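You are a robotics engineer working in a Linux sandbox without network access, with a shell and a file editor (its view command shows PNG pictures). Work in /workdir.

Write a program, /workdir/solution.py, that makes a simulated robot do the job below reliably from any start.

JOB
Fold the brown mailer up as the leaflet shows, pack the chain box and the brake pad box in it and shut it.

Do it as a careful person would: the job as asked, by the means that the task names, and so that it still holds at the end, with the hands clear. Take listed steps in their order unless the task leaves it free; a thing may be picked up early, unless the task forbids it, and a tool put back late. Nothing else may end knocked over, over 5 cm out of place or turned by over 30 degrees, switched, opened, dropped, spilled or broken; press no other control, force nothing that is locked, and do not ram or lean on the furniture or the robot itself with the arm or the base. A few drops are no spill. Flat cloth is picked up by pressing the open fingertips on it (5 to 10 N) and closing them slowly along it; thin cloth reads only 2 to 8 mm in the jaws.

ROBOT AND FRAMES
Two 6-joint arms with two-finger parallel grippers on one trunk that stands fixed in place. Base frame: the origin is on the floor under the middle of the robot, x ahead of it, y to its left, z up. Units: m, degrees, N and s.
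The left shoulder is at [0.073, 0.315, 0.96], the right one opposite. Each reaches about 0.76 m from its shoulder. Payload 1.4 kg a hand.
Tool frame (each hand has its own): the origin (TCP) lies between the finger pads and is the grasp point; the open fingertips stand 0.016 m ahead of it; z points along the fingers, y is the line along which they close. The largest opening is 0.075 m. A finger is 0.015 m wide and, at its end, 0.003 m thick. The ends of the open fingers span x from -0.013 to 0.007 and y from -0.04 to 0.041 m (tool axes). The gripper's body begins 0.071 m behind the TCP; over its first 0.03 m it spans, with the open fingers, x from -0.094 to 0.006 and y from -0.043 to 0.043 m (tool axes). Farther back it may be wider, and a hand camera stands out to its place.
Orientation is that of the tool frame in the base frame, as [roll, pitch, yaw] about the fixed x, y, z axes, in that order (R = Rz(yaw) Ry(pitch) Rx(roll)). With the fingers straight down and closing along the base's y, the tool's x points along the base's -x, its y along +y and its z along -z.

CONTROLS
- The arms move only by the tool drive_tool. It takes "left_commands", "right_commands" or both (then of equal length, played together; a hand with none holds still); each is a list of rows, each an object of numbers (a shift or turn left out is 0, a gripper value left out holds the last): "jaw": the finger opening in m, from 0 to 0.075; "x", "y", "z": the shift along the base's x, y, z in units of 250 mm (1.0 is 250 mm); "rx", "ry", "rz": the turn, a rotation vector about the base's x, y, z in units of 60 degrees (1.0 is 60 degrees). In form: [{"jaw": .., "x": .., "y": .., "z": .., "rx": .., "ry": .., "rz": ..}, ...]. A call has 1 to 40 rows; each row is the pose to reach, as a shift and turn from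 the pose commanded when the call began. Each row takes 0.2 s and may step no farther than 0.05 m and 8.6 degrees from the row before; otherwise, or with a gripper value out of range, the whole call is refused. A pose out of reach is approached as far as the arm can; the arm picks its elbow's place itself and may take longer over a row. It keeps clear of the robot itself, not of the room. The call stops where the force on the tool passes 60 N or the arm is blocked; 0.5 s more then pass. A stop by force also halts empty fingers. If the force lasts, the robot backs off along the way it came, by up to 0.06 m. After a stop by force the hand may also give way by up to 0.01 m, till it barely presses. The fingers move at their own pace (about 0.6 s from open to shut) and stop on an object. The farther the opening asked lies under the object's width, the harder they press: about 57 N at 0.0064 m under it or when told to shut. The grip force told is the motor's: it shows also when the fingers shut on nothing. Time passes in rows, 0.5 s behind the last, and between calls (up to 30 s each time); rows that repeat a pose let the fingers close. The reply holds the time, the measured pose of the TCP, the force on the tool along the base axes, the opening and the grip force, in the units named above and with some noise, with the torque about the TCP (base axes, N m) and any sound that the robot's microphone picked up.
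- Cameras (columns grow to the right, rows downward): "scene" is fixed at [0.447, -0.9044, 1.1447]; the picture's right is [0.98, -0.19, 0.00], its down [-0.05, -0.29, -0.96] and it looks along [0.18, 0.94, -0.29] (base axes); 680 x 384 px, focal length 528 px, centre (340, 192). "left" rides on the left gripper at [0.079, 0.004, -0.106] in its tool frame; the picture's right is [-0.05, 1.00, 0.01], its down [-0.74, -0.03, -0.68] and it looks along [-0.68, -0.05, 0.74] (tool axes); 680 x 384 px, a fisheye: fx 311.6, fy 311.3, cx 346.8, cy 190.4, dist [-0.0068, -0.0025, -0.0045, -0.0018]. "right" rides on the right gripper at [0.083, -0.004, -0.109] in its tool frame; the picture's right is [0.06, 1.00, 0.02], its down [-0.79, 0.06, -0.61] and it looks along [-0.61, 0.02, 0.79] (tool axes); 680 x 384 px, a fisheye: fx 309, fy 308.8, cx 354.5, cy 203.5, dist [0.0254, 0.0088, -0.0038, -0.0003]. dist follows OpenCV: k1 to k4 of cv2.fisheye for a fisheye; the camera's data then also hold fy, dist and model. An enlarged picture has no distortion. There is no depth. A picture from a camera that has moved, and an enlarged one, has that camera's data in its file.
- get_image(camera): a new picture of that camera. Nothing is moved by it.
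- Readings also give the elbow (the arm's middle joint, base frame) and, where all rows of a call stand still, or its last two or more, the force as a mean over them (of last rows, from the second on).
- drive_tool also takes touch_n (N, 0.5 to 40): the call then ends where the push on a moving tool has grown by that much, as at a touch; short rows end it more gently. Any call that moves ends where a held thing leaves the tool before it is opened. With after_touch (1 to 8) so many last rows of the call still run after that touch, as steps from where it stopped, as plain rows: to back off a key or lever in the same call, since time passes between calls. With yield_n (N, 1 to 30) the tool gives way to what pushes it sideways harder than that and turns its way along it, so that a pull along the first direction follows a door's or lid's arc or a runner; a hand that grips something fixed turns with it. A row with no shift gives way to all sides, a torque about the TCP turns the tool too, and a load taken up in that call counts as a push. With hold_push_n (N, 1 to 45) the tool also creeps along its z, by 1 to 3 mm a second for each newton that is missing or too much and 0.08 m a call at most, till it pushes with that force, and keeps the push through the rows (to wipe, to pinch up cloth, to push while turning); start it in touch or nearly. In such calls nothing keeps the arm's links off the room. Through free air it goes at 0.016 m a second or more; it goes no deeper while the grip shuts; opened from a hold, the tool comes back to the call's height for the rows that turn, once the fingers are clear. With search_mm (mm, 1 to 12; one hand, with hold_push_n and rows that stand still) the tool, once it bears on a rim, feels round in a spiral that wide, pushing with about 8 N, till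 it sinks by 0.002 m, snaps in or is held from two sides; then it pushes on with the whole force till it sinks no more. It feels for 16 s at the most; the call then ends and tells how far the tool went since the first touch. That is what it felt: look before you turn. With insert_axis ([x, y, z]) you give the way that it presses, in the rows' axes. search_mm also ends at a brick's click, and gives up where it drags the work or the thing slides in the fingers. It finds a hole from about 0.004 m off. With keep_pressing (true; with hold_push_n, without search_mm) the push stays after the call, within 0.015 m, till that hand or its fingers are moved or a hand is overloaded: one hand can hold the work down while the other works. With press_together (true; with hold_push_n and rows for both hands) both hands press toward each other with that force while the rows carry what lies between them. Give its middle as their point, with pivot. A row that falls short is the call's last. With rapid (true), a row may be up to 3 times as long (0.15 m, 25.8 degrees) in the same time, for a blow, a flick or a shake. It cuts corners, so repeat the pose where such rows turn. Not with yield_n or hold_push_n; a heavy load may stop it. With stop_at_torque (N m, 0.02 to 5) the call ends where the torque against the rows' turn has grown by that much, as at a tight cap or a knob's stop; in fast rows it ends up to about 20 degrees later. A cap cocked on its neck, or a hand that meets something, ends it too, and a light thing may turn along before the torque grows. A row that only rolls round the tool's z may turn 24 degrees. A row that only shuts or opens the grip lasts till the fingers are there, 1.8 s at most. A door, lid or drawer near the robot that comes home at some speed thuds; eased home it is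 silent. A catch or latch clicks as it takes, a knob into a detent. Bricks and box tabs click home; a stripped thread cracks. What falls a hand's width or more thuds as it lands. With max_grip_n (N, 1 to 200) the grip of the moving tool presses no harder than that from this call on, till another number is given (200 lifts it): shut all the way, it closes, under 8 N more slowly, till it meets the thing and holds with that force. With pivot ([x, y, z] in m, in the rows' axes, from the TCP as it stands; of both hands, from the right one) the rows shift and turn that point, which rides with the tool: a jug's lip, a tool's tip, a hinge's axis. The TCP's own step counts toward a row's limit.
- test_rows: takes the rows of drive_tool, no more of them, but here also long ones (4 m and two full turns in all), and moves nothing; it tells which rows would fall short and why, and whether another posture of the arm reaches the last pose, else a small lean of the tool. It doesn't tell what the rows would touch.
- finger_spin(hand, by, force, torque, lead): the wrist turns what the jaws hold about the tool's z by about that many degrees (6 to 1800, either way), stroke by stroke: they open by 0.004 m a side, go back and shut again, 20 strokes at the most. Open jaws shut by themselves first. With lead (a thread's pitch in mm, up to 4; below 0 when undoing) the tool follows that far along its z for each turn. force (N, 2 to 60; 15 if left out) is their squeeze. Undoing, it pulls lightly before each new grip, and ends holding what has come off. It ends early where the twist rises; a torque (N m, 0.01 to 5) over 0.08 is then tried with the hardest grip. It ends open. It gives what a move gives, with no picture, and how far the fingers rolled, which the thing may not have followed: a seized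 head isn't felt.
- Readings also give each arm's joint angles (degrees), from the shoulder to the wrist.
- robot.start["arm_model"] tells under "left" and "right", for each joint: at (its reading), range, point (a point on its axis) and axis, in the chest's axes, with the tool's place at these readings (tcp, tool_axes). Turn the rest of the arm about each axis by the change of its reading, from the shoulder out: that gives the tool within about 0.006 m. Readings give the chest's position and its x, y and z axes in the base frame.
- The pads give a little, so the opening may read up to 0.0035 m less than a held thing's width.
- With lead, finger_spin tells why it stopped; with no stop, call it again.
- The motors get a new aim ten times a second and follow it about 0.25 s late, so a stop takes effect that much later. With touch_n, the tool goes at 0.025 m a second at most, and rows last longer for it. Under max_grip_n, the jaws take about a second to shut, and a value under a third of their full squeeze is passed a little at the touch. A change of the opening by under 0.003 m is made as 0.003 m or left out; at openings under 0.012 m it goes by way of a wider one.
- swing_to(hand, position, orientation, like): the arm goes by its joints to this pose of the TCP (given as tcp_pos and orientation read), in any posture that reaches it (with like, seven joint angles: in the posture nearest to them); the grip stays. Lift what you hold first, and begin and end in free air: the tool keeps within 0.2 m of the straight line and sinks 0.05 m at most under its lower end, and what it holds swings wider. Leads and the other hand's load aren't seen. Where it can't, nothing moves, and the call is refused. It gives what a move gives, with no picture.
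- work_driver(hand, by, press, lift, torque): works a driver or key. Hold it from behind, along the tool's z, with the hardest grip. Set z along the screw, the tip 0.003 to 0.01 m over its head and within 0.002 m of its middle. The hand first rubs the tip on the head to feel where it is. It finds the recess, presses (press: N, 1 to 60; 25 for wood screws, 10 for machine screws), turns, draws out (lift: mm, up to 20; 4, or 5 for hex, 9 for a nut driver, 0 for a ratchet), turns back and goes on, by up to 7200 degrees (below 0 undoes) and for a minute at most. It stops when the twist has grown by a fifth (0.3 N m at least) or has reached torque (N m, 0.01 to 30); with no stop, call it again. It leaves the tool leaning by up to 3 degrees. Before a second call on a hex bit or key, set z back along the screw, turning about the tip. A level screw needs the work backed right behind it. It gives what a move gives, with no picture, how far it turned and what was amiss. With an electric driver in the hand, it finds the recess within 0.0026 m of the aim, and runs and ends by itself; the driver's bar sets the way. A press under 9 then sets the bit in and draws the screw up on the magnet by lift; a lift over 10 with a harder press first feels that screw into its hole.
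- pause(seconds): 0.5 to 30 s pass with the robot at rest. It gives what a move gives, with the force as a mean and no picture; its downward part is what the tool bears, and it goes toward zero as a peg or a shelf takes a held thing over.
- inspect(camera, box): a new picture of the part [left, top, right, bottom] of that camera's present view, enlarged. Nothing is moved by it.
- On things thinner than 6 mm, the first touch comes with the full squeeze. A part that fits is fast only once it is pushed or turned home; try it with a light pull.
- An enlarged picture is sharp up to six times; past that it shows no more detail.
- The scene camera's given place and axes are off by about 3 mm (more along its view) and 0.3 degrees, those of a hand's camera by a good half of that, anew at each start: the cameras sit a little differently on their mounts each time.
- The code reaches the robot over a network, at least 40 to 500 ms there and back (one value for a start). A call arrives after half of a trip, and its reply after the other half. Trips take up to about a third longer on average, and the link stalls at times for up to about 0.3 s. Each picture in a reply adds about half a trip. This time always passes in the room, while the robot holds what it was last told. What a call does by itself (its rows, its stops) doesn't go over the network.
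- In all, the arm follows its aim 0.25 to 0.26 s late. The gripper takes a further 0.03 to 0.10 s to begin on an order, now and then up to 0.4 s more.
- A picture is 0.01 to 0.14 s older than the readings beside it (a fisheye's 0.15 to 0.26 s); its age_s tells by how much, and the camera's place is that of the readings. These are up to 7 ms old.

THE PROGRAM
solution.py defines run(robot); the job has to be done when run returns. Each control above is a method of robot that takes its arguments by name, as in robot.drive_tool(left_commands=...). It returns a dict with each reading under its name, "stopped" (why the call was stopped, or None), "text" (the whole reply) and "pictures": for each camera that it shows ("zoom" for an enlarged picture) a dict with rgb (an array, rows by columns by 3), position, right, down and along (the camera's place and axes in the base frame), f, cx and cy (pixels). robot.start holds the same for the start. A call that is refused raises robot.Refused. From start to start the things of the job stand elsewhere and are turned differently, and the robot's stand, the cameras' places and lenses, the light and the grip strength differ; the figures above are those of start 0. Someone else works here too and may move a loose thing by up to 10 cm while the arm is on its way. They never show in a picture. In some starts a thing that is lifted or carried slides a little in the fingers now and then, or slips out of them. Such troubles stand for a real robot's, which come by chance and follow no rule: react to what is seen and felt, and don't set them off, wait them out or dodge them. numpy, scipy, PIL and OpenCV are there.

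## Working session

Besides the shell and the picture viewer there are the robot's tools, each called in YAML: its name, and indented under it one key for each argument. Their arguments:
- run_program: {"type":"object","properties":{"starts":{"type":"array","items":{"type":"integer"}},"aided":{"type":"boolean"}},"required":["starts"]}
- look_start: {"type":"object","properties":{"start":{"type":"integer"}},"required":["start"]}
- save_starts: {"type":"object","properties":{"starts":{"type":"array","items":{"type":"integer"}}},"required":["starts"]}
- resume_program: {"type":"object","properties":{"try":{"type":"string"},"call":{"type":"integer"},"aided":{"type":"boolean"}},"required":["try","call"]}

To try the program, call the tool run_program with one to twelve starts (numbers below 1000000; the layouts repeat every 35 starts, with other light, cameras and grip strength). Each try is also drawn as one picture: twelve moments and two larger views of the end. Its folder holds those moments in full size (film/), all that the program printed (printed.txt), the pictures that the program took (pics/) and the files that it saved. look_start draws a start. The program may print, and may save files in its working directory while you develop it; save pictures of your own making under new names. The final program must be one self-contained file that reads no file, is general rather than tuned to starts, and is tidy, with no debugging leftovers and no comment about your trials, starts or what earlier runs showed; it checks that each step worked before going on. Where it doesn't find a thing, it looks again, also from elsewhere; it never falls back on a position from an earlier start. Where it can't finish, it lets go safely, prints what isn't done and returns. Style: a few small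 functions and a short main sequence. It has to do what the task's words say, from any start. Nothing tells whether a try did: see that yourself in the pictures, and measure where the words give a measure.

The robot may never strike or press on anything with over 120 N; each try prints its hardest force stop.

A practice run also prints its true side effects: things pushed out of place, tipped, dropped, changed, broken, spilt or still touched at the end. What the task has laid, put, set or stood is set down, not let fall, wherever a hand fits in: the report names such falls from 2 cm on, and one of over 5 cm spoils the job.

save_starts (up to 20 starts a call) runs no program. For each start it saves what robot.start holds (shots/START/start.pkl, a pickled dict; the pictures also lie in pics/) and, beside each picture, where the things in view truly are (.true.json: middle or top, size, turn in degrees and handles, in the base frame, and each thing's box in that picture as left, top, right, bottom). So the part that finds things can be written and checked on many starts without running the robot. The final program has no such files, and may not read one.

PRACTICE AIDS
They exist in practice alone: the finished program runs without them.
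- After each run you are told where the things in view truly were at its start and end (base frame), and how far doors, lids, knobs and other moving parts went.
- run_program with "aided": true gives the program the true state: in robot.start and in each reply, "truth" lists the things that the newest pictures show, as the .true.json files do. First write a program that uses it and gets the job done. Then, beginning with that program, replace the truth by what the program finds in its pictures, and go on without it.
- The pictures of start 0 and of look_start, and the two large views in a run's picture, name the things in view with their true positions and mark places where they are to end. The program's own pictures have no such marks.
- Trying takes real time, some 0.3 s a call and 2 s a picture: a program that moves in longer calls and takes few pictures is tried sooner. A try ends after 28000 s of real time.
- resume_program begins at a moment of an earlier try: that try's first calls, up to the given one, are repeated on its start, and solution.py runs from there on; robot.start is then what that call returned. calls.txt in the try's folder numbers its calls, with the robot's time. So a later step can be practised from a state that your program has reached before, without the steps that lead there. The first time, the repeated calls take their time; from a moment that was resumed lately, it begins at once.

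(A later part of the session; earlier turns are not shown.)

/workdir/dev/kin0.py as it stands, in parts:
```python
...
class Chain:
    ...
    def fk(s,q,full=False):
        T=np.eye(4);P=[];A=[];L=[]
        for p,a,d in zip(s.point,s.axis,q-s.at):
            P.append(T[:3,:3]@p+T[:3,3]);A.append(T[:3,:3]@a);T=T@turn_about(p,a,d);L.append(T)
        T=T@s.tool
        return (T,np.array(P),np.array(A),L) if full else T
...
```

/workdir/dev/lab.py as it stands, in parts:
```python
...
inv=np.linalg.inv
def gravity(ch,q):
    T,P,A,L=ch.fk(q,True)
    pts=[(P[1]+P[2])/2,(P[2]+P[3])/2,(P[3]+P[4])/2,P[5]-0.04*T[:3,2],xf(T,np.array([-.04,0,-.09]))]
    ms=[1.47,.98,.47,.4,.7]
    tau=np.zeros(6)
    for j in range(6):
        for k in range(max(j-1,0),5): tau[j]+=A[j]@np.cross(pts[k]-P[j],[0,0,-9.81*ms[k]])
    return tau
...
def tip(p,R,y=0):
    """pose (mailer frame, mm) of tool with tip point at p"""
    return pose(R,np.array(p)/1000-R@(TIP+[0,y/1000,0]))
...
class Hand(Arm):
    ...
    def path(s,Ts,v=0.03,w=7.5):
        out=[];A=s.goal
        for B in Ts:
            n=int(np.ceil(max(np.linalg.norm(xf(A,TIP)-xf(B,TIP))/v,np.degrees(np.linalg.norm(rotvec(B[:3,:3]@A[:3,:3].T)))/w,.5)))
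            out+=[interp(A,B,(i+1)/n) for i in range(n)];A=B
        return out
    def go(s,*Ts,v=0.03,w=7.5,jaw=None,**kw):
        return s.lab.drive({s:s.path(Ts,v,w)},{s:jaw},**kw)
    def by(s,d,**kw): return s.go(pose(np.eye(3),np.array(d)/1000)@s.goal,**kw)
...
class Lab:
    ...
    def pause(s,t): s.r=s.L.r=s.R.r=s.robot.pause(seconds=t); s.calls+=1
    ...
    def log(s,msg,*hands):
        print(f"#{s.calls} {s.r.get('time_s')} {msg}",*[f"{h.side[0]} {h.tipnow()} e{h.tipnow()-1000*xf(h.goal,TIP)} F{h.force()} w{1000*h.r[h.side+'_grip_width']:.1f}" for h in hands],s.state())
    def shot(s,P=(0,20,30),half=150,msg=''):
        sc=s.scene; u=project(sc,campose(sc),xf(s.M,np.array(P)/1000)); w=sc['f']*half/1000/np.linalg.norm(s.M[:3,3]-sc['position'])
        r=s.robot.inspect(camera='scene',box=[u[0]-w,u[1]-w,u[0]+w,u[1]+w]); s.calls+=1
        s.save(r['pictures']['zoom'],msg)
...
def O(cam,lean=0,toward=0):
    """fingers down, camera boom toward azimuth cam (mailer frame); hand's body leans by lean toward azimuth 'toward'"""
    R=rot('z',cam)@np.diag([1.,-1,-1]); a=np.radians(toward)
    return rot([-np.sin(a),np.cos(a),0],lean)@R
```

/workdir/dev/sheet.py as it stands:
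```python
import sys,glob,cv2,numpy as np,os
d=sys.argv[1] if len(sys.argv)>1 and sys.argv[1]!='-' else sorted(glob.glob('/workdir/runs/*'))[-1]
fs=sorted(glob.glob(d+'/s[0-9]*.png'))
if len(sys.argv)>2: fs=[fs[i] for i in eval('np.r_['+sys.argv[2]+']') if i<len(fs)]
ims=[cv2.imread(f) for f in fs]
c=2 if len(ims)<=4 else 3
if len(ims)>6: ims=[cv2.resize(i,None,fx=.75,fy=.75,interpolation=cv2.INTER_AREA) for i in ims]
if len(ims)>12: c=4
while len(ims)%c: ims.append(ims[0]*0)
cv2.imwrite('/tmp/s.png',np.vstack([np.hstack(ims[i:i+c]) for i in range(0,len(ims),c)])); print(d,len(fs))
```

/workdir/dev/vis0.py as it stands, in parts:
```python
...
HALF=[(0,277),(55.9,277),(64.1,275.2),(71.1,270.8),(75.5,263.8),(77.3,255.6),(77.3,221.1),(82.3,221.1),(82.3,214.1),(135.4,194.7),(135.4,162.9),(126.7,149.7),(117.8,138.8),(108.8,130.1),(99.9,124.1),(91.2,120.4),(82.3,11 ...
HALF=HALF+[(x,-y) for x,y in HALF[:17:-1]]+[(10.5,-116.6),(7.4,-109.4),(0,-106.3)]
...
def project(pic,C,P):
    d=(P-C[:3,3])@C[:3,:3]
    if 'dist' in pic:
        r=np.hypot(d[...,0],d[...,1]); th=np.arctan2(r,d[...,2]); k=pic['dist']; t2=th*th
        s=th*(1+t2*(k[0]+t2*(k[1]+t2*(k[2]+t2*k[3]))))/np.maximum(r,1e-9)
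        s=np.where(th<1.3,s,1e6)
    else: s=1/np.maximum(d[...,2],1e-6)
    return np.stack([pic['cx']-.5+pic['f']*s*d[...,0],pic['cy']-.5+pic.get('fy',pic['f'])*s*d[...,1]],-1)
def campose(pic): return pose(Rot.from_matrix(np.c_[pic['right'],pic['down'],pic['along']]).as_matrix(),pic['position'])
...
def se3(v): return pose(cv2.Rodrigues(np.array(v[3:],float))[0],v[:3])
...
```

View /tmp/s.png

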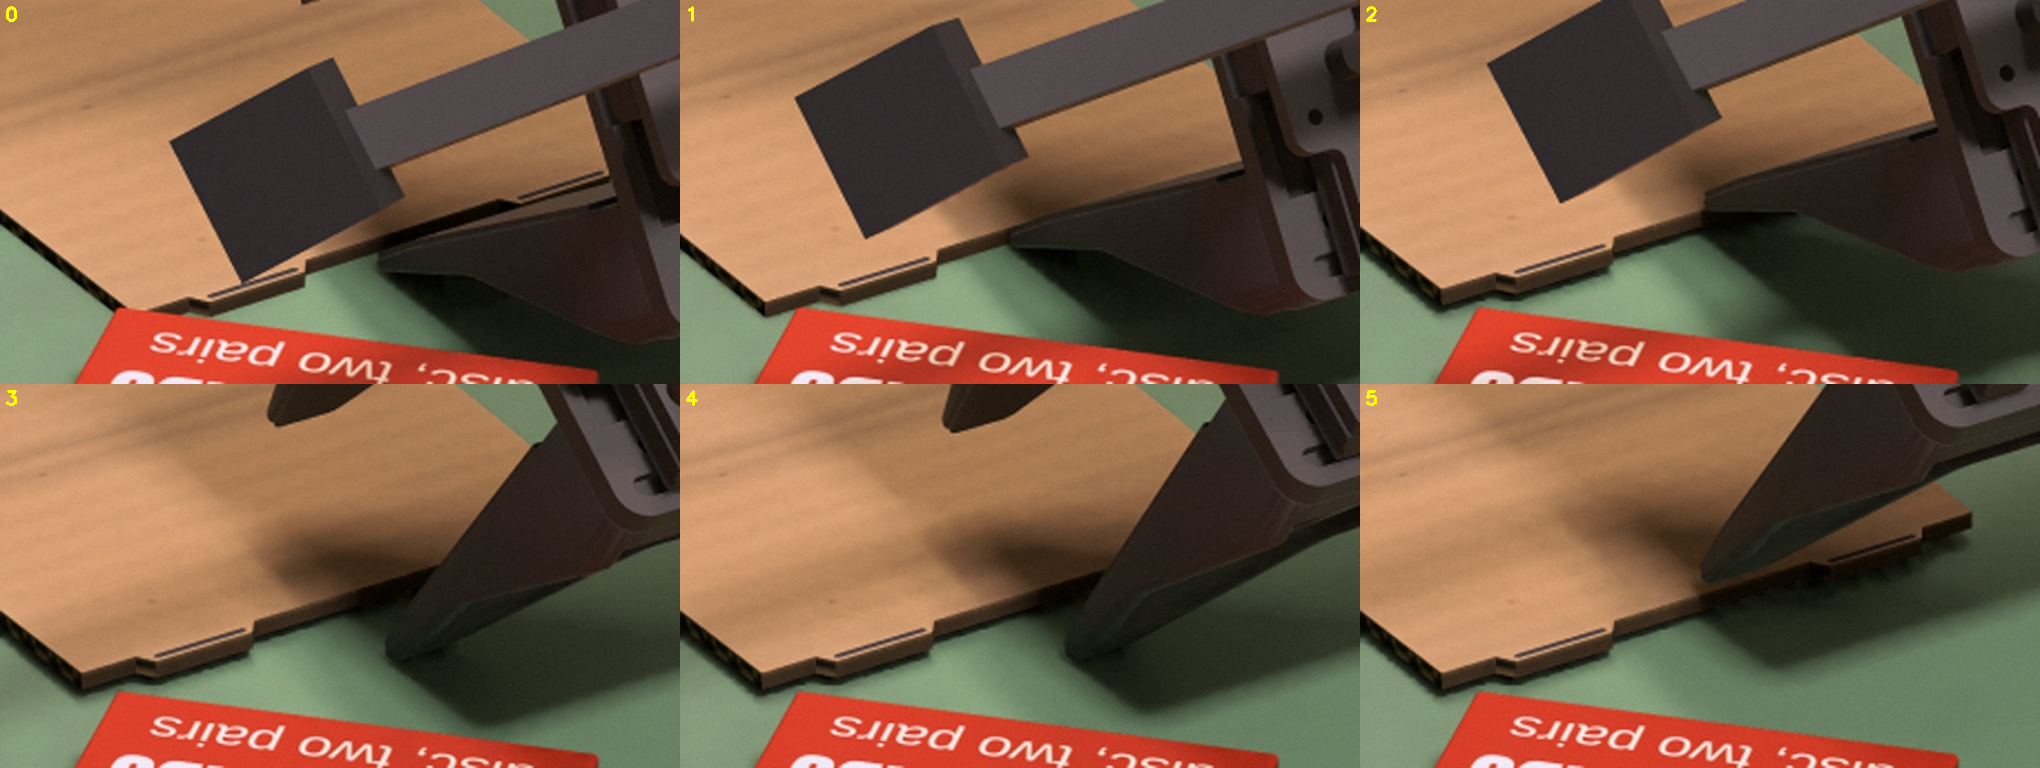

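```bash
cd /workdir && cat > solution.py <<'E'
import sys;sys.path.insert(0,'/workdir/dev')
from lab import *
def run(robot):
    b=Lab(robot,1);L,R=b.L,b.R
    L.go(tip([-60,0,60],O(-90)),jaw=0); L.go(tip([-60,0,8],O(-90))); L.go(tip([-60,0,-10],O(-90)),v=.005);b.log('press',L)
    t=lambda x,z,lean=58:tip([x,0,z],O(-90,lean,0),-20)
    R.go(t(240,40),jaw=40);R.go(t(229,5)); R.go(t(229,-3.5),v=.002);b.log('down',R)
    R.go(t(218,-2.5),t(212,2),t(206,12),v=.0015);b.log('in',L,R)
    R.go(t(226,12),t(226,-1),v=.005);b.log('back',R)
    b.shot([220,0,5],45)
    R.go(t(200,-1),v=.003);b.log('under',R)
    b.shot([220,0,5],45)
    x0=b.mpose[0,3]*1000+93.3
    def at(a,r=50):
        c,s=np.cos(np.radians(a)),np.sin(np.radians(a))
        return t(x0+r*c+2*s,r*s-2*c-1.5,50)
    R.go(at(20,105),v=.005);b.log('20',R)
    R.go(at(5,105),v=.005);b.log('rel',R)
    R.go(at(45,105),v=.005);b.log('45',R)
    R.go(at(10,105),v=.005);b.log('rel',R)
    R.go(at(40,90),at(70,60),v=.005);b.log('70',R)
    b.shot([120,0,45],100)
    R.go(at(40,90),at(15,115),v=.01);b.log('rel',R)
    R.go(at(40,90),at(70,55),at(90),v=.005);b.log('90',R)
    R.go(at(40,90),at(15,115),v=.01);b.log('rel',R)
    b.pause(10);b.log('later')
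    R.go(at(40,90),at(70,55),at(90),v=.005);b.log('90',R)
    b.pause(20);b.log('held')
    R.go(at(40,90),at(15,115),v=.01);b.log('rel',R)
    R.go(at(40,90),at(70,55),at(90),at(115),v=.005);b.log('115',R)
    b.shot([120,0,45],100)
    R.go(at(80,55),at(40,90),at(15,115),v=.01);b.log('rel',R)
    b.pause(20);b.log('later')
    b.shot([120,0,45],100)
E
```

```text
(no output)
```

run_program:
  starts: [1]
  aided: true

```text
start 1: the program ran to its end; ended at 120 s after 29 calls; force stops 0; side effects: wm box is still touched; wm box right inner is still touched; picture: runs/010_start1/film.png
truly, at the start (base frame, m): brown mailer middle [0.404, -0.023, 0.743], turned -88.0 degrees; chain box middle [0.486, 0.253, 0.751], turned 136.0 degrees; brown mailer inside top [0.408, -0.022, 0.744], turned -88.0 degrees; brake pad box middle [0.362, -0.309, 0.75], turned 136.0 degrees; brown mailer left front ear middle [0.315, 0.088, 0.743], turned to -0.0 degrees (shut 90.0, open 0.0); brown mailer right front ear middle [0.324, -0.14, 0.743], turned to -0.0 degrees (shut 90.0, open 0.0); brown mailer right wall top middle [0.41, -0.182, 0.743], turned to 0.0 degrees (shut 90.0, open 0.0); brown mailer right inner wall middle [0.411, -0.217, 0.743], turned to 0.0 degrees (shut 90.0, open 0.0); brown mailer left outer wall middle [0.399, 0.102, 0.743], turned to -0.0 degrees (shut 90.0, open 0.0); brown mailer right outer wall middle [0.409, -0.147, 0.743], turned to -0.0 degrees (shut 90.0, open 0.0); brown mailer left wall top middle [0.398, 0.137, 0.743], turned to 0.0 degrees (shut 90.0, open 0.0); brown mailer front wall middle [0.319, -0.026, 0.743], turned to 0.0 degrees (shut 90.0, open 0.0); brown mailer left inner wall middle [0.396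, 0.171, 0.743], turned to 0.0 degrees (shut 90.0, open 0.0); brown mailer left back ear middle [0.483, 0.094, 0.743], turned to 0.0 degrees (shut 90.0, open 0.0); brown mailer right back ear middle [0.492, -0.133, 0.743], turned to 0.0 degrees (shut 90.0, open 0.0); brown mailer back wall middle [0.489, -0.019, 0.743], turned to -0.0 degrees (shut 90.0, open 0.0)
truly, at the end (base frame, m): brown mailer middle [0.402, -0.006, 0.743], turned -87.0 degrees; chain box middle [0.486, 0.253, 0.751], turned 136.0 degrees; brown mailer inside top [0.406, -0.006, 0.744], turned -87.0 degrees; brake pad box middle [0.362, -0.309, 0.75], turned 136.0 degrees; brown mailer right inner wall middle [0.411, -0.184, 0.797], turned to -2.2 degrees (shut 90.0, open 0.0); brown mailer right wall top middle [0.409, -0.154, 0.782], turned to -7.6 degrees (shut 90.0, open 0.0); brown mailer left outer wall middle [0.395, 0.118, 0.743], turned to 0.0 degrees (shut 90.0, open 0.0); brown mailer right outer wall middle [0.408, -0.125, 0.762], turned to 36.2 degrees (shut 90.0, open 0.0); brown mailer back wall middle [0.487, -0.002, 0.743], turned to 0.0 degrees (shut 90.0, open 0.0); brown mailer left back ear middle [0.48, 0.111, 0.743], turned to 0.0 degrees (shut 90.0, open 0.0); brown mailer front wall middle [0.317, -0.011, 0.743], turned to 0.0 degrees (shut 90.0, open 0.0); brown mailer left wall top middle [0.394, 0.153, 0.743], turned to -0.0 degrees (shut 90.0, open 0.0); brown mailer left front ear middle [0.312, 0.103, 0.743], turned to 0.0 degrees (shut 90.0, open 0.0); brown mailer right front ear middle [0.324, -0.124, 0.743], turned to 0.0 degrees (shut 90.0, open 0.0); brown mailer right back ear middle [0.492, -0.116, 0.743], turned to 0.0 degrees (shut 90.0, open 0.0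); brown mailer left inner wall middle [0.392, 0.187, 0.743], turned to -0.0 degrees (shut 90.0, open 0.0)
truly, parts that move: brown mailer left front ear turns from 90 (shut) to 0 (open) degrees: -0 at the start, -0 to -0 on the way, 0 at the end; brown mailer right front ear turns from 90 (shut) to 0 (open) degrees: -0 at the start, -0 to -0 on the way, 0 at the end; brown mailer right wall top turns from 90 (shut) to 0 (open) degrees: 0 at the start, -22.3 to 14.2 on the way, -7.6 at the end; brown mailer right inner wall turns from 90 (shut) to 0 (open) degrees: 0 at the start, -14.2 to 13.8 on the way, -2.2 at the end; brown mailer left outer wall turns from 90 (shut) to 0 (open) degrees: -0 at the start, -0 to -0 on the way, 0 at the end; brown mailer right outer wall turns from 90 (shut) to 0 (open) degrees: -0 at the start, -0 to 98.9 on the way, 36.2 at the end; brown mailer left wall top turns from 90 (shut) to 0 (open) degrees: 0 at the start, 0 to 0 on the way, -0 at the end; brown mailer front wall turns from 90 (shut) to 0 (open) degrees: 0 at the start, 0 to 0 on the way, 0 at the end
#3 4.3 press l [-59.5   0.1  -1. ] e[0.5 0.1 9. ] F[ 2.4  3.5 13.3] w0.0 M[ 0.1  2.2 -0. ] yaw -0 tilt 0 
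#6 9.3 down r [218.5  -0.8  16. ] e[ 0.1 -0.8  2.6] F[-0.7 -2.1  3.3] w39.8 M[ 0.1  2.2 -0. ] yaw -0 tilt 0 
#7 14.4 in l [-65.4  -1.8  -1.1] e[-5.4 -1.8  8.9] F[-2.2  0.9 13.8] w0.0 r [203.5   0.1  21.7] e[ 8.1  0.1 -7.3] F[ 6.8  1.8 -0.2] w40.2 M[-8.9  0.6 -0. ] yaw -0 tilt 0 riw=1 rwt=2
#8 16.6 back r [216.4  -0.3  16.4] e[ 1.  -0.3  0.4] F[-0.6 -1.6  1.7] w39.8 M[-8.9  0.6 -0. ] yaw -0 tilt 0 riw=1 row=1 rwt=1
#10 19.4 under r [193.4  -0.6  16.1] e[ 4.  -0.6  0.1] F[ 6.  -3.7  6.7] w40.2 M[-8.9  0.6 -0. ] yaw -0 tilt 0 riw=1 row=2 rwt=2
#12 21.9 20 r [178.7  -0.4  42.1] e[ 7.8 -0.4 -5.7] F[ 6.   2.7 -0.2] w40.2 M[-12.9   0.7  -0. ] yaw -0 tilt 0 riw=14 row=4 rwt=14
#13 23.8 rel r [183.6  -0.1  15. ] e[ 7.3 -0.1 -6. ] F[ 4.2 -1.2  2.1] w40.2 M[-14.9   0.8  -0. ] yaw 1 tilt 0 riw=6 rwt=6
#14 27.5 45 r [149.8  -0.5  82. ] e[ 2.7 -0.5 -4.6] F[ 0.8  0.5 -1.4] w40.2 M[-15.9   0.9  -0. ] yaw 1 tilt 0 riw=8 row=31 rwt=11
#15 30.8 rel r [175.4  -1.6  29.4] e[ 0.2 -1.6 -0.7] F[-0.3 -1.6  1.4] w40.2 M[-15.9   0.9  -0. ] yaw 1 tilt 0 riw=2 row=12 rwt=5
#16 35.7 70 r [93.7 -0.9 75. ] e[-0.2 -0.9  5.5] F[6.7 2.1 7.7] w39.8 M[-16.9   0.9  -0. ] yaw 1 tilt 0 riw=2 row=63 rwt=4
#18 38.9 rel r [182.7  -0.4  42.3] e[-0.5 -0.4  0.6] F[-0.7 -3.2  1. ] w40.2 M[-16.9   0.9  -0. ] yaw 1 tilt 0 riw=2 row=28 rwt=4
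#19 44.6 90 r [75.4 -0.5 63. ] e[ 1.9 -0.5 -0.9] F[ 3.4  3.8 -0.1] w40.2 M[-16.9   0.9  -0. ] yaw 1 tilt 0 riw=-4 row=76 rwt=-2
#20 47.9 rel r [182.1   0.8  41.4] e[-1.   0.8 -0.3] F[-1.2 -4.1  1.8] w40.2 M[-16.9   0.9  -0. ] yaw 1 tilt 0 row=31 rwt=2
#21 58.5 later M[-16.9   0.9  -0. ] yaw 1 tilt 0 row=31 rwt=2
#22 64.2 90 r [69.9 -1.4 75.4] e[-3.6 -1.4 11.6] F[2.9 0.3 8.3] w39.8 M[-16.9   0.9  -0. ] yaw 1 tilt 0 riw=-7 row=86 rwt=-8
#23 84.8 held M[-16.9   0.9  -0. ] yaw 1 tilt 0 riw=-7 row=86 rwt=-8
#24 88.1 rel r [181.6   0.1  43.3] e[-1.5  0.1  1.7] F[-1.6 -2.2  0.5] w40.2 M[-16.9   0.9  -0. ] yaw 1 tilt 0 riw=-1 row=34 rwt=-1
#25 94.8 115 r [55.9 -1.6 59.8] e[ 3.7 -1.6 -0.1] F[ 3.8 -3.3  4.1] w40.2 M[-16.9   0.9  -0. ] yaw 1 tilt 0 riw=-14 row=99 rwt=-22
#27 98.9 rel r [181.8   0.4  41.7] e[-1.3  0.4  0.1] F[-1.  -2.2  0.4] w40.2 M[-16.9   0.9  -0. ] yaw 1 tilt 0 riw=-2 row=36 rwt=-8
#28 119.5 later M[-16.9   0.9  -0. ] yaw 1 tilt 0 riw=-2 row=36 rwt=-8
```

```bash
cd /workdir && python3 dev/sheet.py
```

```text
/workdir/runs/010_start1 5
```

View /tmp/s.png

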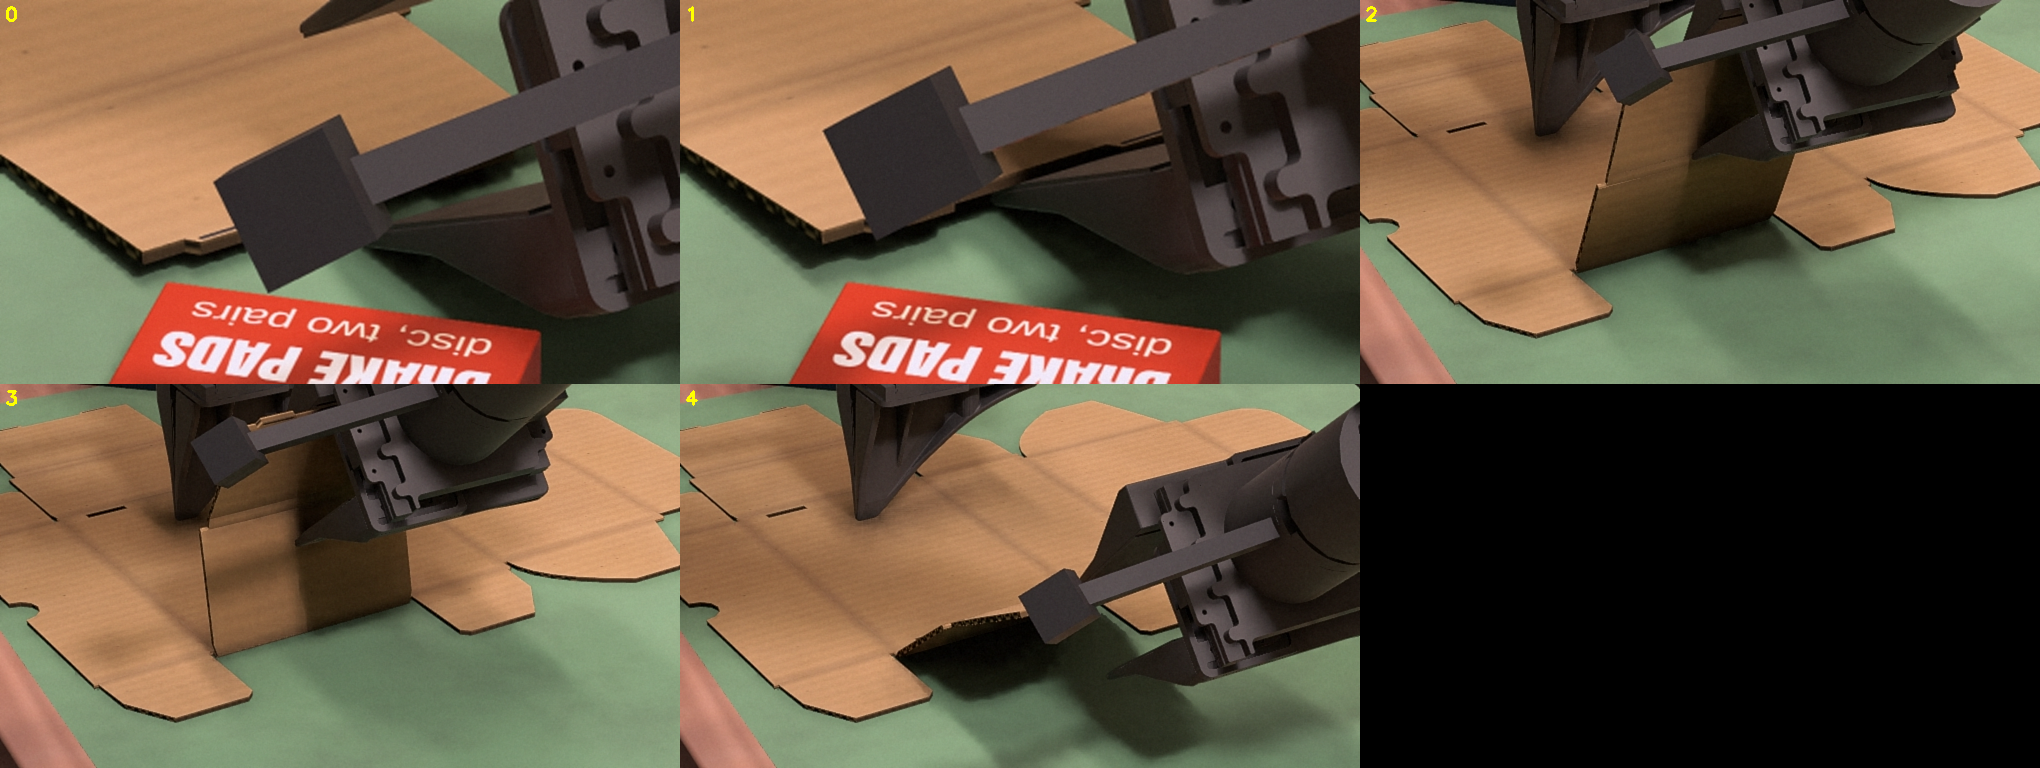

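```bash
cd /workdir && cat > solution.py <<'E'
import sys;sys.path.insert(0,'/workdir/dev')
from lab import *
def run(robot):
    print([k for k in robot.start if not k.startswith(('left','right'))],list(robot.start['pictures']))
    b=Lab(robot,1);L,R=b.L,b.R
    R.by([40,0,15]);R.by([0,0,0.1],jaw=0);b.shot([120,0,45],100);b.pause(1);b.log('free')
    t=lambda x,z,lean=58:tip([x,0,z],O(-90,lean,0))
    x0=b.mpose[0,3]*1000+93.3
    def at(a,r=50,lean=None):
        c,s=np.cos(np.radians(a)),np.sin(np.radians(a))
        return t(x0+r*c+4*s,r*s-4*c-1.5,lean or np.clip(125-a,35,62))
    R.go(at(25,110,62));R.go(at(50,90),v=.005);R.go(at(35,90),v=.005);b.log('rel')
    R.go(at(50,90),v=.005)
    a0=50
    for a in (90,110,130,150):
        R.go(*[at(x) for x in np.arange(a0+20,a+1,10)],v=.005);b.log(f'{a}',R)
        if a>120: b.shot([70,0,45],100)
        a0=a-50
        R.go(*[at(x,lean=62) for x in np.arange(a-10,a0-1,-10)],v=.005);b.log(f'rel',R)
        b.pause(5);b.log('later')
    b.pause(30);b.log('later')
    b.pause(30);b.log('later')
    b.shot([70,0,45],100)
E
```

```text
(no output)
```

resume_program:
  try: "010_start1"
  call: 29
  aided: true

```text
start 1: the program ran to its end; ended at 242 s after 25 calls; force stops 0; side effects: wm box is still touched; wm box right side is still touched; picture: runs/011_start1/film.png
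truly, at the start (base frame, m): brown mailer middle [0.404, -0.023, 0.743], turned -88.0 degrees; chain box middle [0.486, 0.253, 0.751], turned 136.0 degrees; brown mailer inside top [0.408, -0.022, 0.744], turned -88.0 degrees; brake pad box middle [0.362, -0.309, 0.75], turned 136.0 degrees; brown mailer left front ear middle [0.315, 0.088, 0.743], turned to -0.0 degrees (shut 90.0, open 0.0); brown mailer right front ear middle [0.324, -0.14, 0.743], turned to -0.0 degrees (shut 90.0, open 0.0); brown mailer right wall top middle [0.41, -0.182, 0.743], turned to 0.0 degrees (shut 90.0, open 0.0); brown mailer right inner wall middle [0.411, -0.217, 0.743], turned to 0.0 degrees (shut 90.0, open 0.0); brown mailer left outer wall middle [0.399, 0.102, 0.743], turned to -0.0 degrees (shut 90.0, open 0.0); brown mailer right outer wall middle [0.409, -0.147, 0.743], turned to -0.0 degrees (shut 90.0, open 0.0); brown mailer left wall top middle [0.398, 0.137, 0.743], turned to 0.0 degrees (shut 90.0, open 0.0); brown mailer front wall middle [0.319, -0.026, 0.743], turned to 0.0 degrees (shut 90.0, open 0.0); brown mailer left inner wall middle [0.396, 0.171, 0.743], turned to 0.0 degrees (shut 90.0, open 0.0); brown mailer left back ear middle [0.483, 0.094, 0.743], turned to 0.0 degrees (shut 90.0, open 0.0); brown mailer right back ear middle [0.492, -0.133, 0.743], turned to 0.0 degrees (shut 90.0, open 0.0); brown mailer back wall middle [0.489, -0.019, 0.743], turned to -0.0 degrees (shut 90.0, open 0.0)
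truly, at the end (base frame, m): brown mailer middle [0.402, -0.007, 0.743], turned -87.0 degrees; chain box middle [0.486, 0.253, 0.751], turned 136.0 degrees; brown mailer inside top [0.406, -0.007, 0.744], turned -87.0 degrees; brake pad box middle [0.362, -0.309, 0.75], turned 136.0 degrees; brown mailer right wall top middle [0.406, -0.089, 0.808], turned to -6.4 degrees (shut 90.0, open 0.0); brown mailer right outer wall middle [0.406, -0.095, 0.774], turned to 99.5 degrees (shut 90.0, open 0.0); brown mailer right inner wall middle [0.406, -0.088, 0.843], turned to -1.1 degrees (shut 90.0, open 0.0); brown mailer left outer wall middle [0.395, 0.118, 0.743], turned to 0.0 degrees (shut 90.0, open 0.0); brown mailer back wall middle [0.487, -0.002, 0.743], turned to 0.0 degrees (shut 90.0, open 0.0); brown mailer right front ear middle [0.324, -0.125, 0.743], turned to 0.0 degrees (shut 90.0, open 0.0); brown mailer left back ear middle [0.48, 0.111, 0.743], turned to 0.0 degrees (shut 90.0, open 0.0); brown mailer right back ear middle [0.492, -0.116, 0.743], turned to 0.0 degrees (shut 90.0, open 0.0); brown mailer front wall middle [0.317, -0.011, 0.743], turned to 0.0 degrees (shut 90.0, open 0.0); brown mailer left wall top middle [0.393, 0.153, 0.743], turned to 0.0 degrees (shut 90.0, open 0.0); brown mailer left front ear middle [0.312, 0.102, 0.743], turned to 0.0 degrees (shut 90.0, open 0.0); brown mailer left inner wall middle [0.392, 0.187, 0.743], turned to -0.0 degrees (shut 90.0, open 0.0)
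truly, parts that move: brown mailer left front ear turns from 90 (shut) to 0 (open) degrees: -0 at the start, -0 to -0 on the way, 0 at the end; brown mailer right front ear turns from 90 (shut) to 0 (open) degrees: -0 at the start, -0 to -0 on the way, 0 at the end; brown mailer right wall top turns from 90 (shut) to 0 (open) degrees: 0 at the start, -22.3 to 14.2 on the way, -6.4 at the end; brown mailer right inner wall turns from 90 (shut) to 0 (open) degrees: 0 at the start, -14.2 to 13.8 on the way, -1.1 at the end; brown mailer left outer wall turns from 90 (shut) to 0 (open) degrees: -0 at the start, -0 to -0 on the way, 0 at the end; brown mailer right outer wall turns from 90 (shut) to 0 (open) degrees: -0 at the start, -0 to 140.8 on the way, 99.5 at the end; brown mailer left wall top turns from 90 (shut) to 0 (open) degrees: 0 at the start, 0 to 0 on the way, 0 at the end; brown mailer front wall turns from 90 (shut) to 0 (open) degrees: 0 at the start, 0 to 0 on the way, 0 at the end
['stopped', 'text', 'time_s', 'chest position', 'chest axes', '4.69 times; it has an f, cx and cy of its own', 'truth', 'pictures', 'arm_model'] ['zoom']
#4 123.8 free M[-16.9   0.9  -0. ] yaw 1 tilt 0 riw=-2 row=38 rwt=-8
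#7 129.4 rel M[-16.9   0.9  -0. ] yaw 1 tilt 0 riw=-1 row=50 rwt=-7
#9 134.6 90 r [72.  -2.7 58.5] e[-8.4 -2.7 10. ] F[ 0.9 -0.4  5.3] w0.0 M[-15.9   0.9  -0. ] yaw 1 tilt 0 riw=-1 row=97 rwt=-7
#10 137.7 rel r [118.   -1.   26.2] e[ 0.7 -1.  -1.3] F[-1.5 -4.2  1.7] w0.0 M[-15.9   0.9  -0. ] yaw 1 tilt 0 riw=-1 row=51 rwt=-7
#11 143.4 later M[-15.9   0.9  -0. ] yaw 1 tilt 0 riw=-1 row=51 rwt=-7
#12 146.8 110 r [66.2 -1.7 45.7] e[ 3.2 -1.7 -1.2] F[ 1.5 -1.9  1.5] w0.0 M[-15.9   0.9  -0. ] yaw 1 tilt 0 riw=-1 row=104 rwt=-6
#13 149.9 rel r [106.7  -0.1  37.1] e[ 1.8 -0.1 -2.7] F[-1.2 -3.7  0.6] w0.0 M[-15.9   0.9  -0. ] yaw 1 tilt 0 riw=-1 row=58 rwt=-6
#14 155.6 later M[-15.9   0.9  -0. ] yaw 1 tilt 0 riw=-1 row=58 rwt=-6
#15 159.1 130 r [51.2 -2.7 38.4] e[ 3.9 -2.7 -1. ] F[ 2.  -4.   2.4] w0.0 M[-15.9   0.9  -0. ] yaw 1 tilt 0 riw=-1 row=124 rwt=-6
#17 162.5 rel r [90.  -1.1 45.5] e[ 1.  -1.1 -1.6] F[-1.3 -1.6  1.1] w0.0 M[-15.9   0.9  -0. ] yaw 1 tilt 0 riw=-1 row=79 rwt=-6
#18 168.1 later M[-15.9   0.9  -0. ] yaw 1 tilt 0 riw=-1 row=79 rwt=-6
#19 171.6 150 r [38.8 -2.2 29.5] e[ 3.7 -2.2  2.5] F[ 5.9 -1.8  6.8] w0.0 M[-15.9   0.9  -0. ] yaw 1 tilt 0 riw=-1 row=141 rwt=-6
#21 174.9 rel r [72.  -0.1 47.2] e[ 0.4 -0.1 -1.2] F[-0.2 -2.1  0.1] w0.0 M[-15.9   0.9  -0. ] yaw 1 tilt 0 riw=-1 row=100 rwt=-6
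#22 180.5 later M[-15.9   0.9  -0. ] yaw 1 tilt 0 riw=-1 row=99 rwt=-6
#23 211.2 later M[-15.9   0.9  -0. ] yaw 1 tilt 0 riw=-1 row=99 rwt=-6
#24 241.8 later M[-15.9   0.9  -0. ] yaw 1 tilt 0 riw=-1 row=100 rwt=-6
```

```bash
cd /workdir && tail -2 runs/011_start1/calls.txt; cat > solution.py <<'E'
import sys;sys.path.insert(0,'/workdir/dev')
from lab import *
def run(robot):
    b=Lab(robot,1);L,R=b.L,b.R
    R.by([40,0,15]);R.by([0,0,0.1],jaw=0);b.shot([120,0,45],100);b.pause(1);b.log('free')
    L.go(tip([-66,0,20],O(-90)),tip([-88,0,10],O(-90,20,180)),tip([-88,0,-10],O(-90,20,180)),v=.01)
    t=lambda x,z,lean=58:tip([x,0,z],O(-90,lean,0))
    x0=b.mpose[0,3]*1000+93.3
    def at(a,r=50,lean=None):
        c,s=np.cos(np.radians(a)),np.sin(np.radians(a))
        return t(x0+r*c+4*s,r*s-4*c-1.5,lean or np.clip(180-a,25,62))
    R.go(at(25,110,62))
    for a,hold in ((100,0),(165,0),(165,20),(182,0),(182,0),(182,20)):
        R.go(at(50,90),at(70,70),*[at(x) for x in np.linspace(90,a,8)],v=.01)
        if hold:b.pause(hold)
        b.log(f'{a}',R)
        if a>120 and hold: b.shot([70,0,45],100)
        R.go(*[at(x) for x in np.linspace(a,90,8)],at(70,70),at(50,90),at(25,110),v=.01);b.log(f'rel')
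        b.pause(5);b.log('later')
    b.pause(30);b.log('later')
    b.pause(30);b.log('later')
    b.shot([70,0,45],100)
E
```

```text
53 241.8 s pause
54 242.0 s inspect
```

resume_program:
  try: "010_start1"
  call: 29
  aided: true

```text
start 1: the program ran to its end; ended at 330 s after 31 calls; force stops 0; side effects: wm box is still touched; picture: runs/012_start1/film.png
truly, at the start (base frame, m): brown mailer middle [0.404, -0.023, 0.743], turned -88.0 degrees; chain box middle [0.486, 0.253, 0.751], turned 136.0 degrees; brown mailer inside top [0.408, -0.022, 0.744], turned -88.0 degrees; brake pad box middle [0.362, -0.309, 0.75], turned 136.0 degrees; brown mailer left front ear middle [0.315, 0.088, 0.743], turned to -0.0 degrees (shut 90.0, open 0.0); brown mailer right front ear middle [0.324, -0.14, 0.743], turned to -0.0 degrees (shut 90.0, open 0.0); brown mailer right wall top middle [0.41, -0.182, 0.743], turned to 0.0 degrees (shut 90.0, open 0.0); brown mailer right inner wall middle [0.411, -0.217, 0.743], turned to 0.0 degrees (shut 90.0, open 0.0); brown mailer left outer wall middle [0.399, 0.102, 0.743], turned to -0.0 degrees (shut 90.0, open 0.0); brown mailer right outer wall middle [0.409, -0.147, 0.743], turned to -0.0 degrees (shut 90.0, open 0.0); brown mailer left wall top middle [0.398, 0.137, 0.743], turned to 0.0 degrees (shut 90.0, open 0.0); brown mailer front wall middle [0.319, -0.026, 0.743], turned to 0.0 degrees (shut 90.0, open 0.0); brown mailer left inner wall middle [0.396, 0.171, 0.743], turned to 0.0 degrees (shut 90.0, open 0.0); brown mailer left back ear middle [0.483, 0.094, 0.743], turned to 0.0 degrees (shut 90.0, open 0.0); brown mailer right back ear middle [0.492, -0.133, 0.743],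 turned to 0.0 degrees (shut 90.0, open 0.0); brown mailer back wall middle [0.489, -0.019, 0.743], turned to -0.0 degrees (shut 90.0, open 0.0)
truly, at the end (base frame, m): brown mailer middle [0.402, -0.018, 0.743], turned -87.0 degrees; chain box middle [0.486, 0.253, 0.751], turned 136.0 degrees; brown mailer inside top [0.406, -0.017, 0.744], turned -87.0 degrees; brake pad box middle [0.362, -0.309, 0.75], turned 136.0 degrees; brown mailer left outer wall middle [0.395, 0.107, 0.743], turned to 0.0 degrees (shut 90.0, open 0.0); brown mailer left back ear middle [0.48, 0.1, 0.743], turned to 0.0 degrees (shut 90.0, open 0.0); brown mailer left wall top middle [0.393, 0.142, 0.743], turned to 0.0 degrees (shut 90.0, open 0.0); brown mailer right wall top middle [0.407, -0.117, 0.809], turned to -6.5 degrees (shut 90.0, open 0.0); brown mailer right outer wall middle [0.406, -0.113, 0.774], turned to 85.5 degrees (shut 90.0, open 0.0); brown mailer right inner wall middle [0.407, -0.124, 0.843], turned to -1.3 degrees (shut 90.0, open 0.0); brown mailer left front ear middle [0.312, 0.092, 0.743], turned to 0.0 degrees (shut 90.0, open 0.0); brown mailer back wall middle [0.487, -0.013, 0.743], turned to 0.0 degrees (shut 90.0, open 0.0); brown mailer front wall middle [0.316, -0.022, 0.743], turned to 0.0 degrees (shut 90.0, open 0.0); brown mailer left inner wall middle [0.392, 0.176, 0.743], turned to -0.0 degrees (shut 90.0, open 0.0); brown mailer right front ear middle [0.323, -0.136, 0.743], turned to 0.0 degrees (shut 90.0, open 0.0); brown mailer right back ear middle [0.491, -0.127, 0.743], turned to 0.0 degrees (shut 90.0, open 0.0)
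truly, parts that move: brown mailer left front ear turns from 90 (shut) to 0 (open) degrees: -0 at the start, -0 to -0 on the way, 0 at the end; brown mailer right front ear turns from 90 (shut) to 0 (open) degrees: -0 at the start, -0 to -0 on the way, 0 at the end; brown mailer right wall top turns from 90 (shut) to 0 (open) degrees: 0 at the start, -7.6 to 0 on the way, -6.5 at the end; brown mailer right inner wall turns from 90 (shut) to 0 (open) degrees: 0 at the start, -2.2 to 0 on the way, -1.3 at the end; brown mailer left outer wall turns from 90 (shut) to 0 (open) degrees: -0 at the start, -0 to -0 on the way, 0 at the end; brown mailer right outer wall turns from 90 (shut) to 0 (open) degrees: -0 at the start, -0 to 145.7 on the way, 85.5 at the end; brown mailer left wall top turns from 90 (shut) to 0 (open) degrees: 0 at the start, 0 to 0 on the way, 0 at the end; brown mailer front wall turns from 90 (shut) to 0 (open) degrees: 0 at the start, 0 to 0 on the way, 0 at the end
#4 123.8 free M[-16.9   0.9  -0. ] yaw 1 tilt 0 riw=-2 row=38 rwt=-8
#7 131.6 100 r [73.8  0.1 48.7] e[2.1 0.1 0.3] F[1.6 0.3 1. ] w0.0 M[-6.9  0.5 -0. ] yaw 1 tilt 0 riw=-1 row=106 rwt=-6
#8 136.2 rel M[-5.9  0.4 -0. ] yaw 1 tilt 0 riw=-1 row=56 rwt=-6
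#9 141.9 later M[-5.9  0.4 -0. ] yaw 1 tilt 0 riw=-1 row=56 rwt=-6
#10 146.9 165 r [42.1 -5.4 27.7] e[13.  -5.4 12.4] F[16.7  2.  29.7] w0.0 M[-5.9  0.4 -0. ] yaw 1 tilt 0 riw=-1 row=143 rwt=-6
#11 152.3 rel M[-5.9  0.4 -0. ] yaw 1 tilt 0 riw=-1 row=76 rwt=-6
#12 157.9 later M[-5.9  0.4 -0. ] yaw 1 tilt 0 riw=-1 row=76 rwt=-6
#14 183.7 165 r [40.9 -3.9 28.7] e[11.8 -3.9 13.4] F[17.3 -0.9 27.9] w0.0 M[-5.9  0.4 -0. ] yaw 1 tilt 0 riw=-1 row=143 rwt=-6
#16 189.2 rel M[-5.9  0.4 -0. ] yaw 1 tilt 0 riw=-1 row=84 rwt=-6
#17 194.9 later M[-5.9  0.4 -0. ] yaw 1 tilt 0 riw=-1 row=84 rwt=-6
#18 200.8 182 r [ 41.  -10.4  19.1] e[ 14.8 -10.4  18.4] F[21.6  1.4 42.3] w0.0 M[-5.9  0.4 -0. ] yaw 1 tilt 0 riw=-1 row=146 rwt=-6
#19 206.9 rel M[-5.9  0.4 -0. ] yaw 1 tilt 0 riw=-1 row=86 rwt=-6
#20 212.5 later M[-5.9  0.4 -0. ] yaw 1 tilt 0 riw=-1 row=86 rwt=-6
#21 218.4 182 r [42.7 -9.8 20.7] e[16.4 -9.8 19.9] F[22.4  1.4 43.9] w0.0 M[-5.9  0.4 -0. ] yaw 1 tilt 0 riw=-1 row=143 rwt=-6
#22 224.5 rel M[-5.9  0.4 -0. ] yaw 1 tilt 0 riw=-1 row=86 rwt=-6
#23 230.2 later M[-5.9  0.4 -0. ] yaw 1 tilt 0 riw=-1 row=86 rwt=-6
#25 256.7 182 r [ 42.  -10.6  20.8] e[ 15.7 -10.6  20. ] F[24.   0.6 44.3] w0.0 M[-5.9  0.4 -0. ] yaw 1 tilt 0 riw=-1 row=143 rwt=-6
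#27 263.0 rel M[-5.9  0.4 -0. ] yaw 1 tilt 0 riw=-1 row=86 rwt=-6
#28 268.6 later M[-5.9  0.4 -0. ] yaw 1 tilt 0 riw=-1 row=86 rwt=-6
#29 299.3 later M[-5.9  0.4 -0. ] yaw 1 tilt 0 riw=-1 row=86 rwt=-6
#30 329.9 later M[-4.9  0.4 -0. ] yaw 1 tilt 0 riw=-1 row=86 rwt=-6
```

```bash
cd /workdir
cat > /tmp/b.py <<'E'
import sys;sys.path.insert(0,'/workdir/dev')
from lab import *
np.set_printoptions(precision=2)
acc={}
for st in (24,27,1,13):
  am,s,M,out=pickle.load(open(f'/tmp/fit{st}.pkl','rb'))
  ch={h:Chain(s,h) for h in ('left','right')}
  for o in out:
    o['tau']=gravity(ch[o['side']],o['q']); o['F']=inv(ch[o['side']].fk(o['q']))@campose(o['pic'])
  out=[o for o in out if o['g']>120 and o['g']>.85*o['n']]
  # per-image free pose, shared intrinsics + edge bias
  for side in ch:
    oo=[o for o in out if o['side']==side]
    if not oo: continue
    def r1(o,v,y):
        P,t,n=o['obs'];pic=dict(o['pic']);pic['f']*=1+y[0]/100;pic['fy']*=1+y[1]/100;pic['cx']+=y[2];pic['cy']+=y[3];pic['dist']=pic['dist']+[y[5]/100,0,0,0]
        return ((project(pic,o['C']@se3(v/1000),P)-t)*n).sum(1)+y[4]
    A=[];B=[]
    for o in oo:
        z=np.zeros(6);r=r1(o,z,z);Jv=np.array([r1(o,e*.01,z)-r for e in np.eye(6)]).T/.01;Jy=np.array([r1(o,z,e*.01)-r for e in np.eye(6)]).T/.01
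        Pn=np.eye(len(r))-Jv@np.linalg.pinv(Jv);A.append(Pn@Jy);B.append(Pn@r)
    y=-np.linalg.lstsq(np.vstack(A),np.concatenate(B),rcond=None)[0];print(st,side,y,np.concatenate(B).std().round(3),(np.vstack(A)@y+np.concatenate(B)).std().round(3))
    for o,a,b in zip(oo,A,B):
        for p,e in zip(o['obs'][0],a@y+b): acc.setdefault(tuple((p[:2]*1000).round(1)),[]).append(e)
im=np.zeros((900,1000,3),np.uint8)+128
for k,v in acc.items():
    m=np.mean(v)
    if len(v)>8: cv2.circle(im,(int(500+2*k[0]),int(600-2*k[1])),4,(int(np.clip(255-600*m,0,255)),int(np.clip(255-600*abs(m),0,255)),int(np.clip(255+600*m,0,255))),-1)
cv2.imwrite('/tmp/m.png',cv2.resize(im,None,fx=.6,fy=.6,interpolation=cv2.INTER_AREA))
E
python3 /tmp/b.py
```

```text
24 left [ 0.03 -0.07 -0.75 -1.33 -0.16  0.02] 0.241 0.229
24 right [ 0.07  0.02 -0.93 -0.54 -0.09 -0.07] 0.232 0.229
27 left [ 0.08 -0.11 -2.72  0.88 -0.15  0.05] 0.229 0.215
27 right [ 0.14  0.15  1.81  0.45 -0.14 -0.13] 0.25 0.241
1 left [ 0.05 -0.13 -0.31  0.97 -0.07 -0.02] 0.293 0.288
1 right [-0.04 -0.16  3.17  0.51 -0.11 -0.06] 0.239 0.225
13 left [ 0.06 -0.06 -2.89  0.26 -0.11  0.22] 0.246 0.237
```

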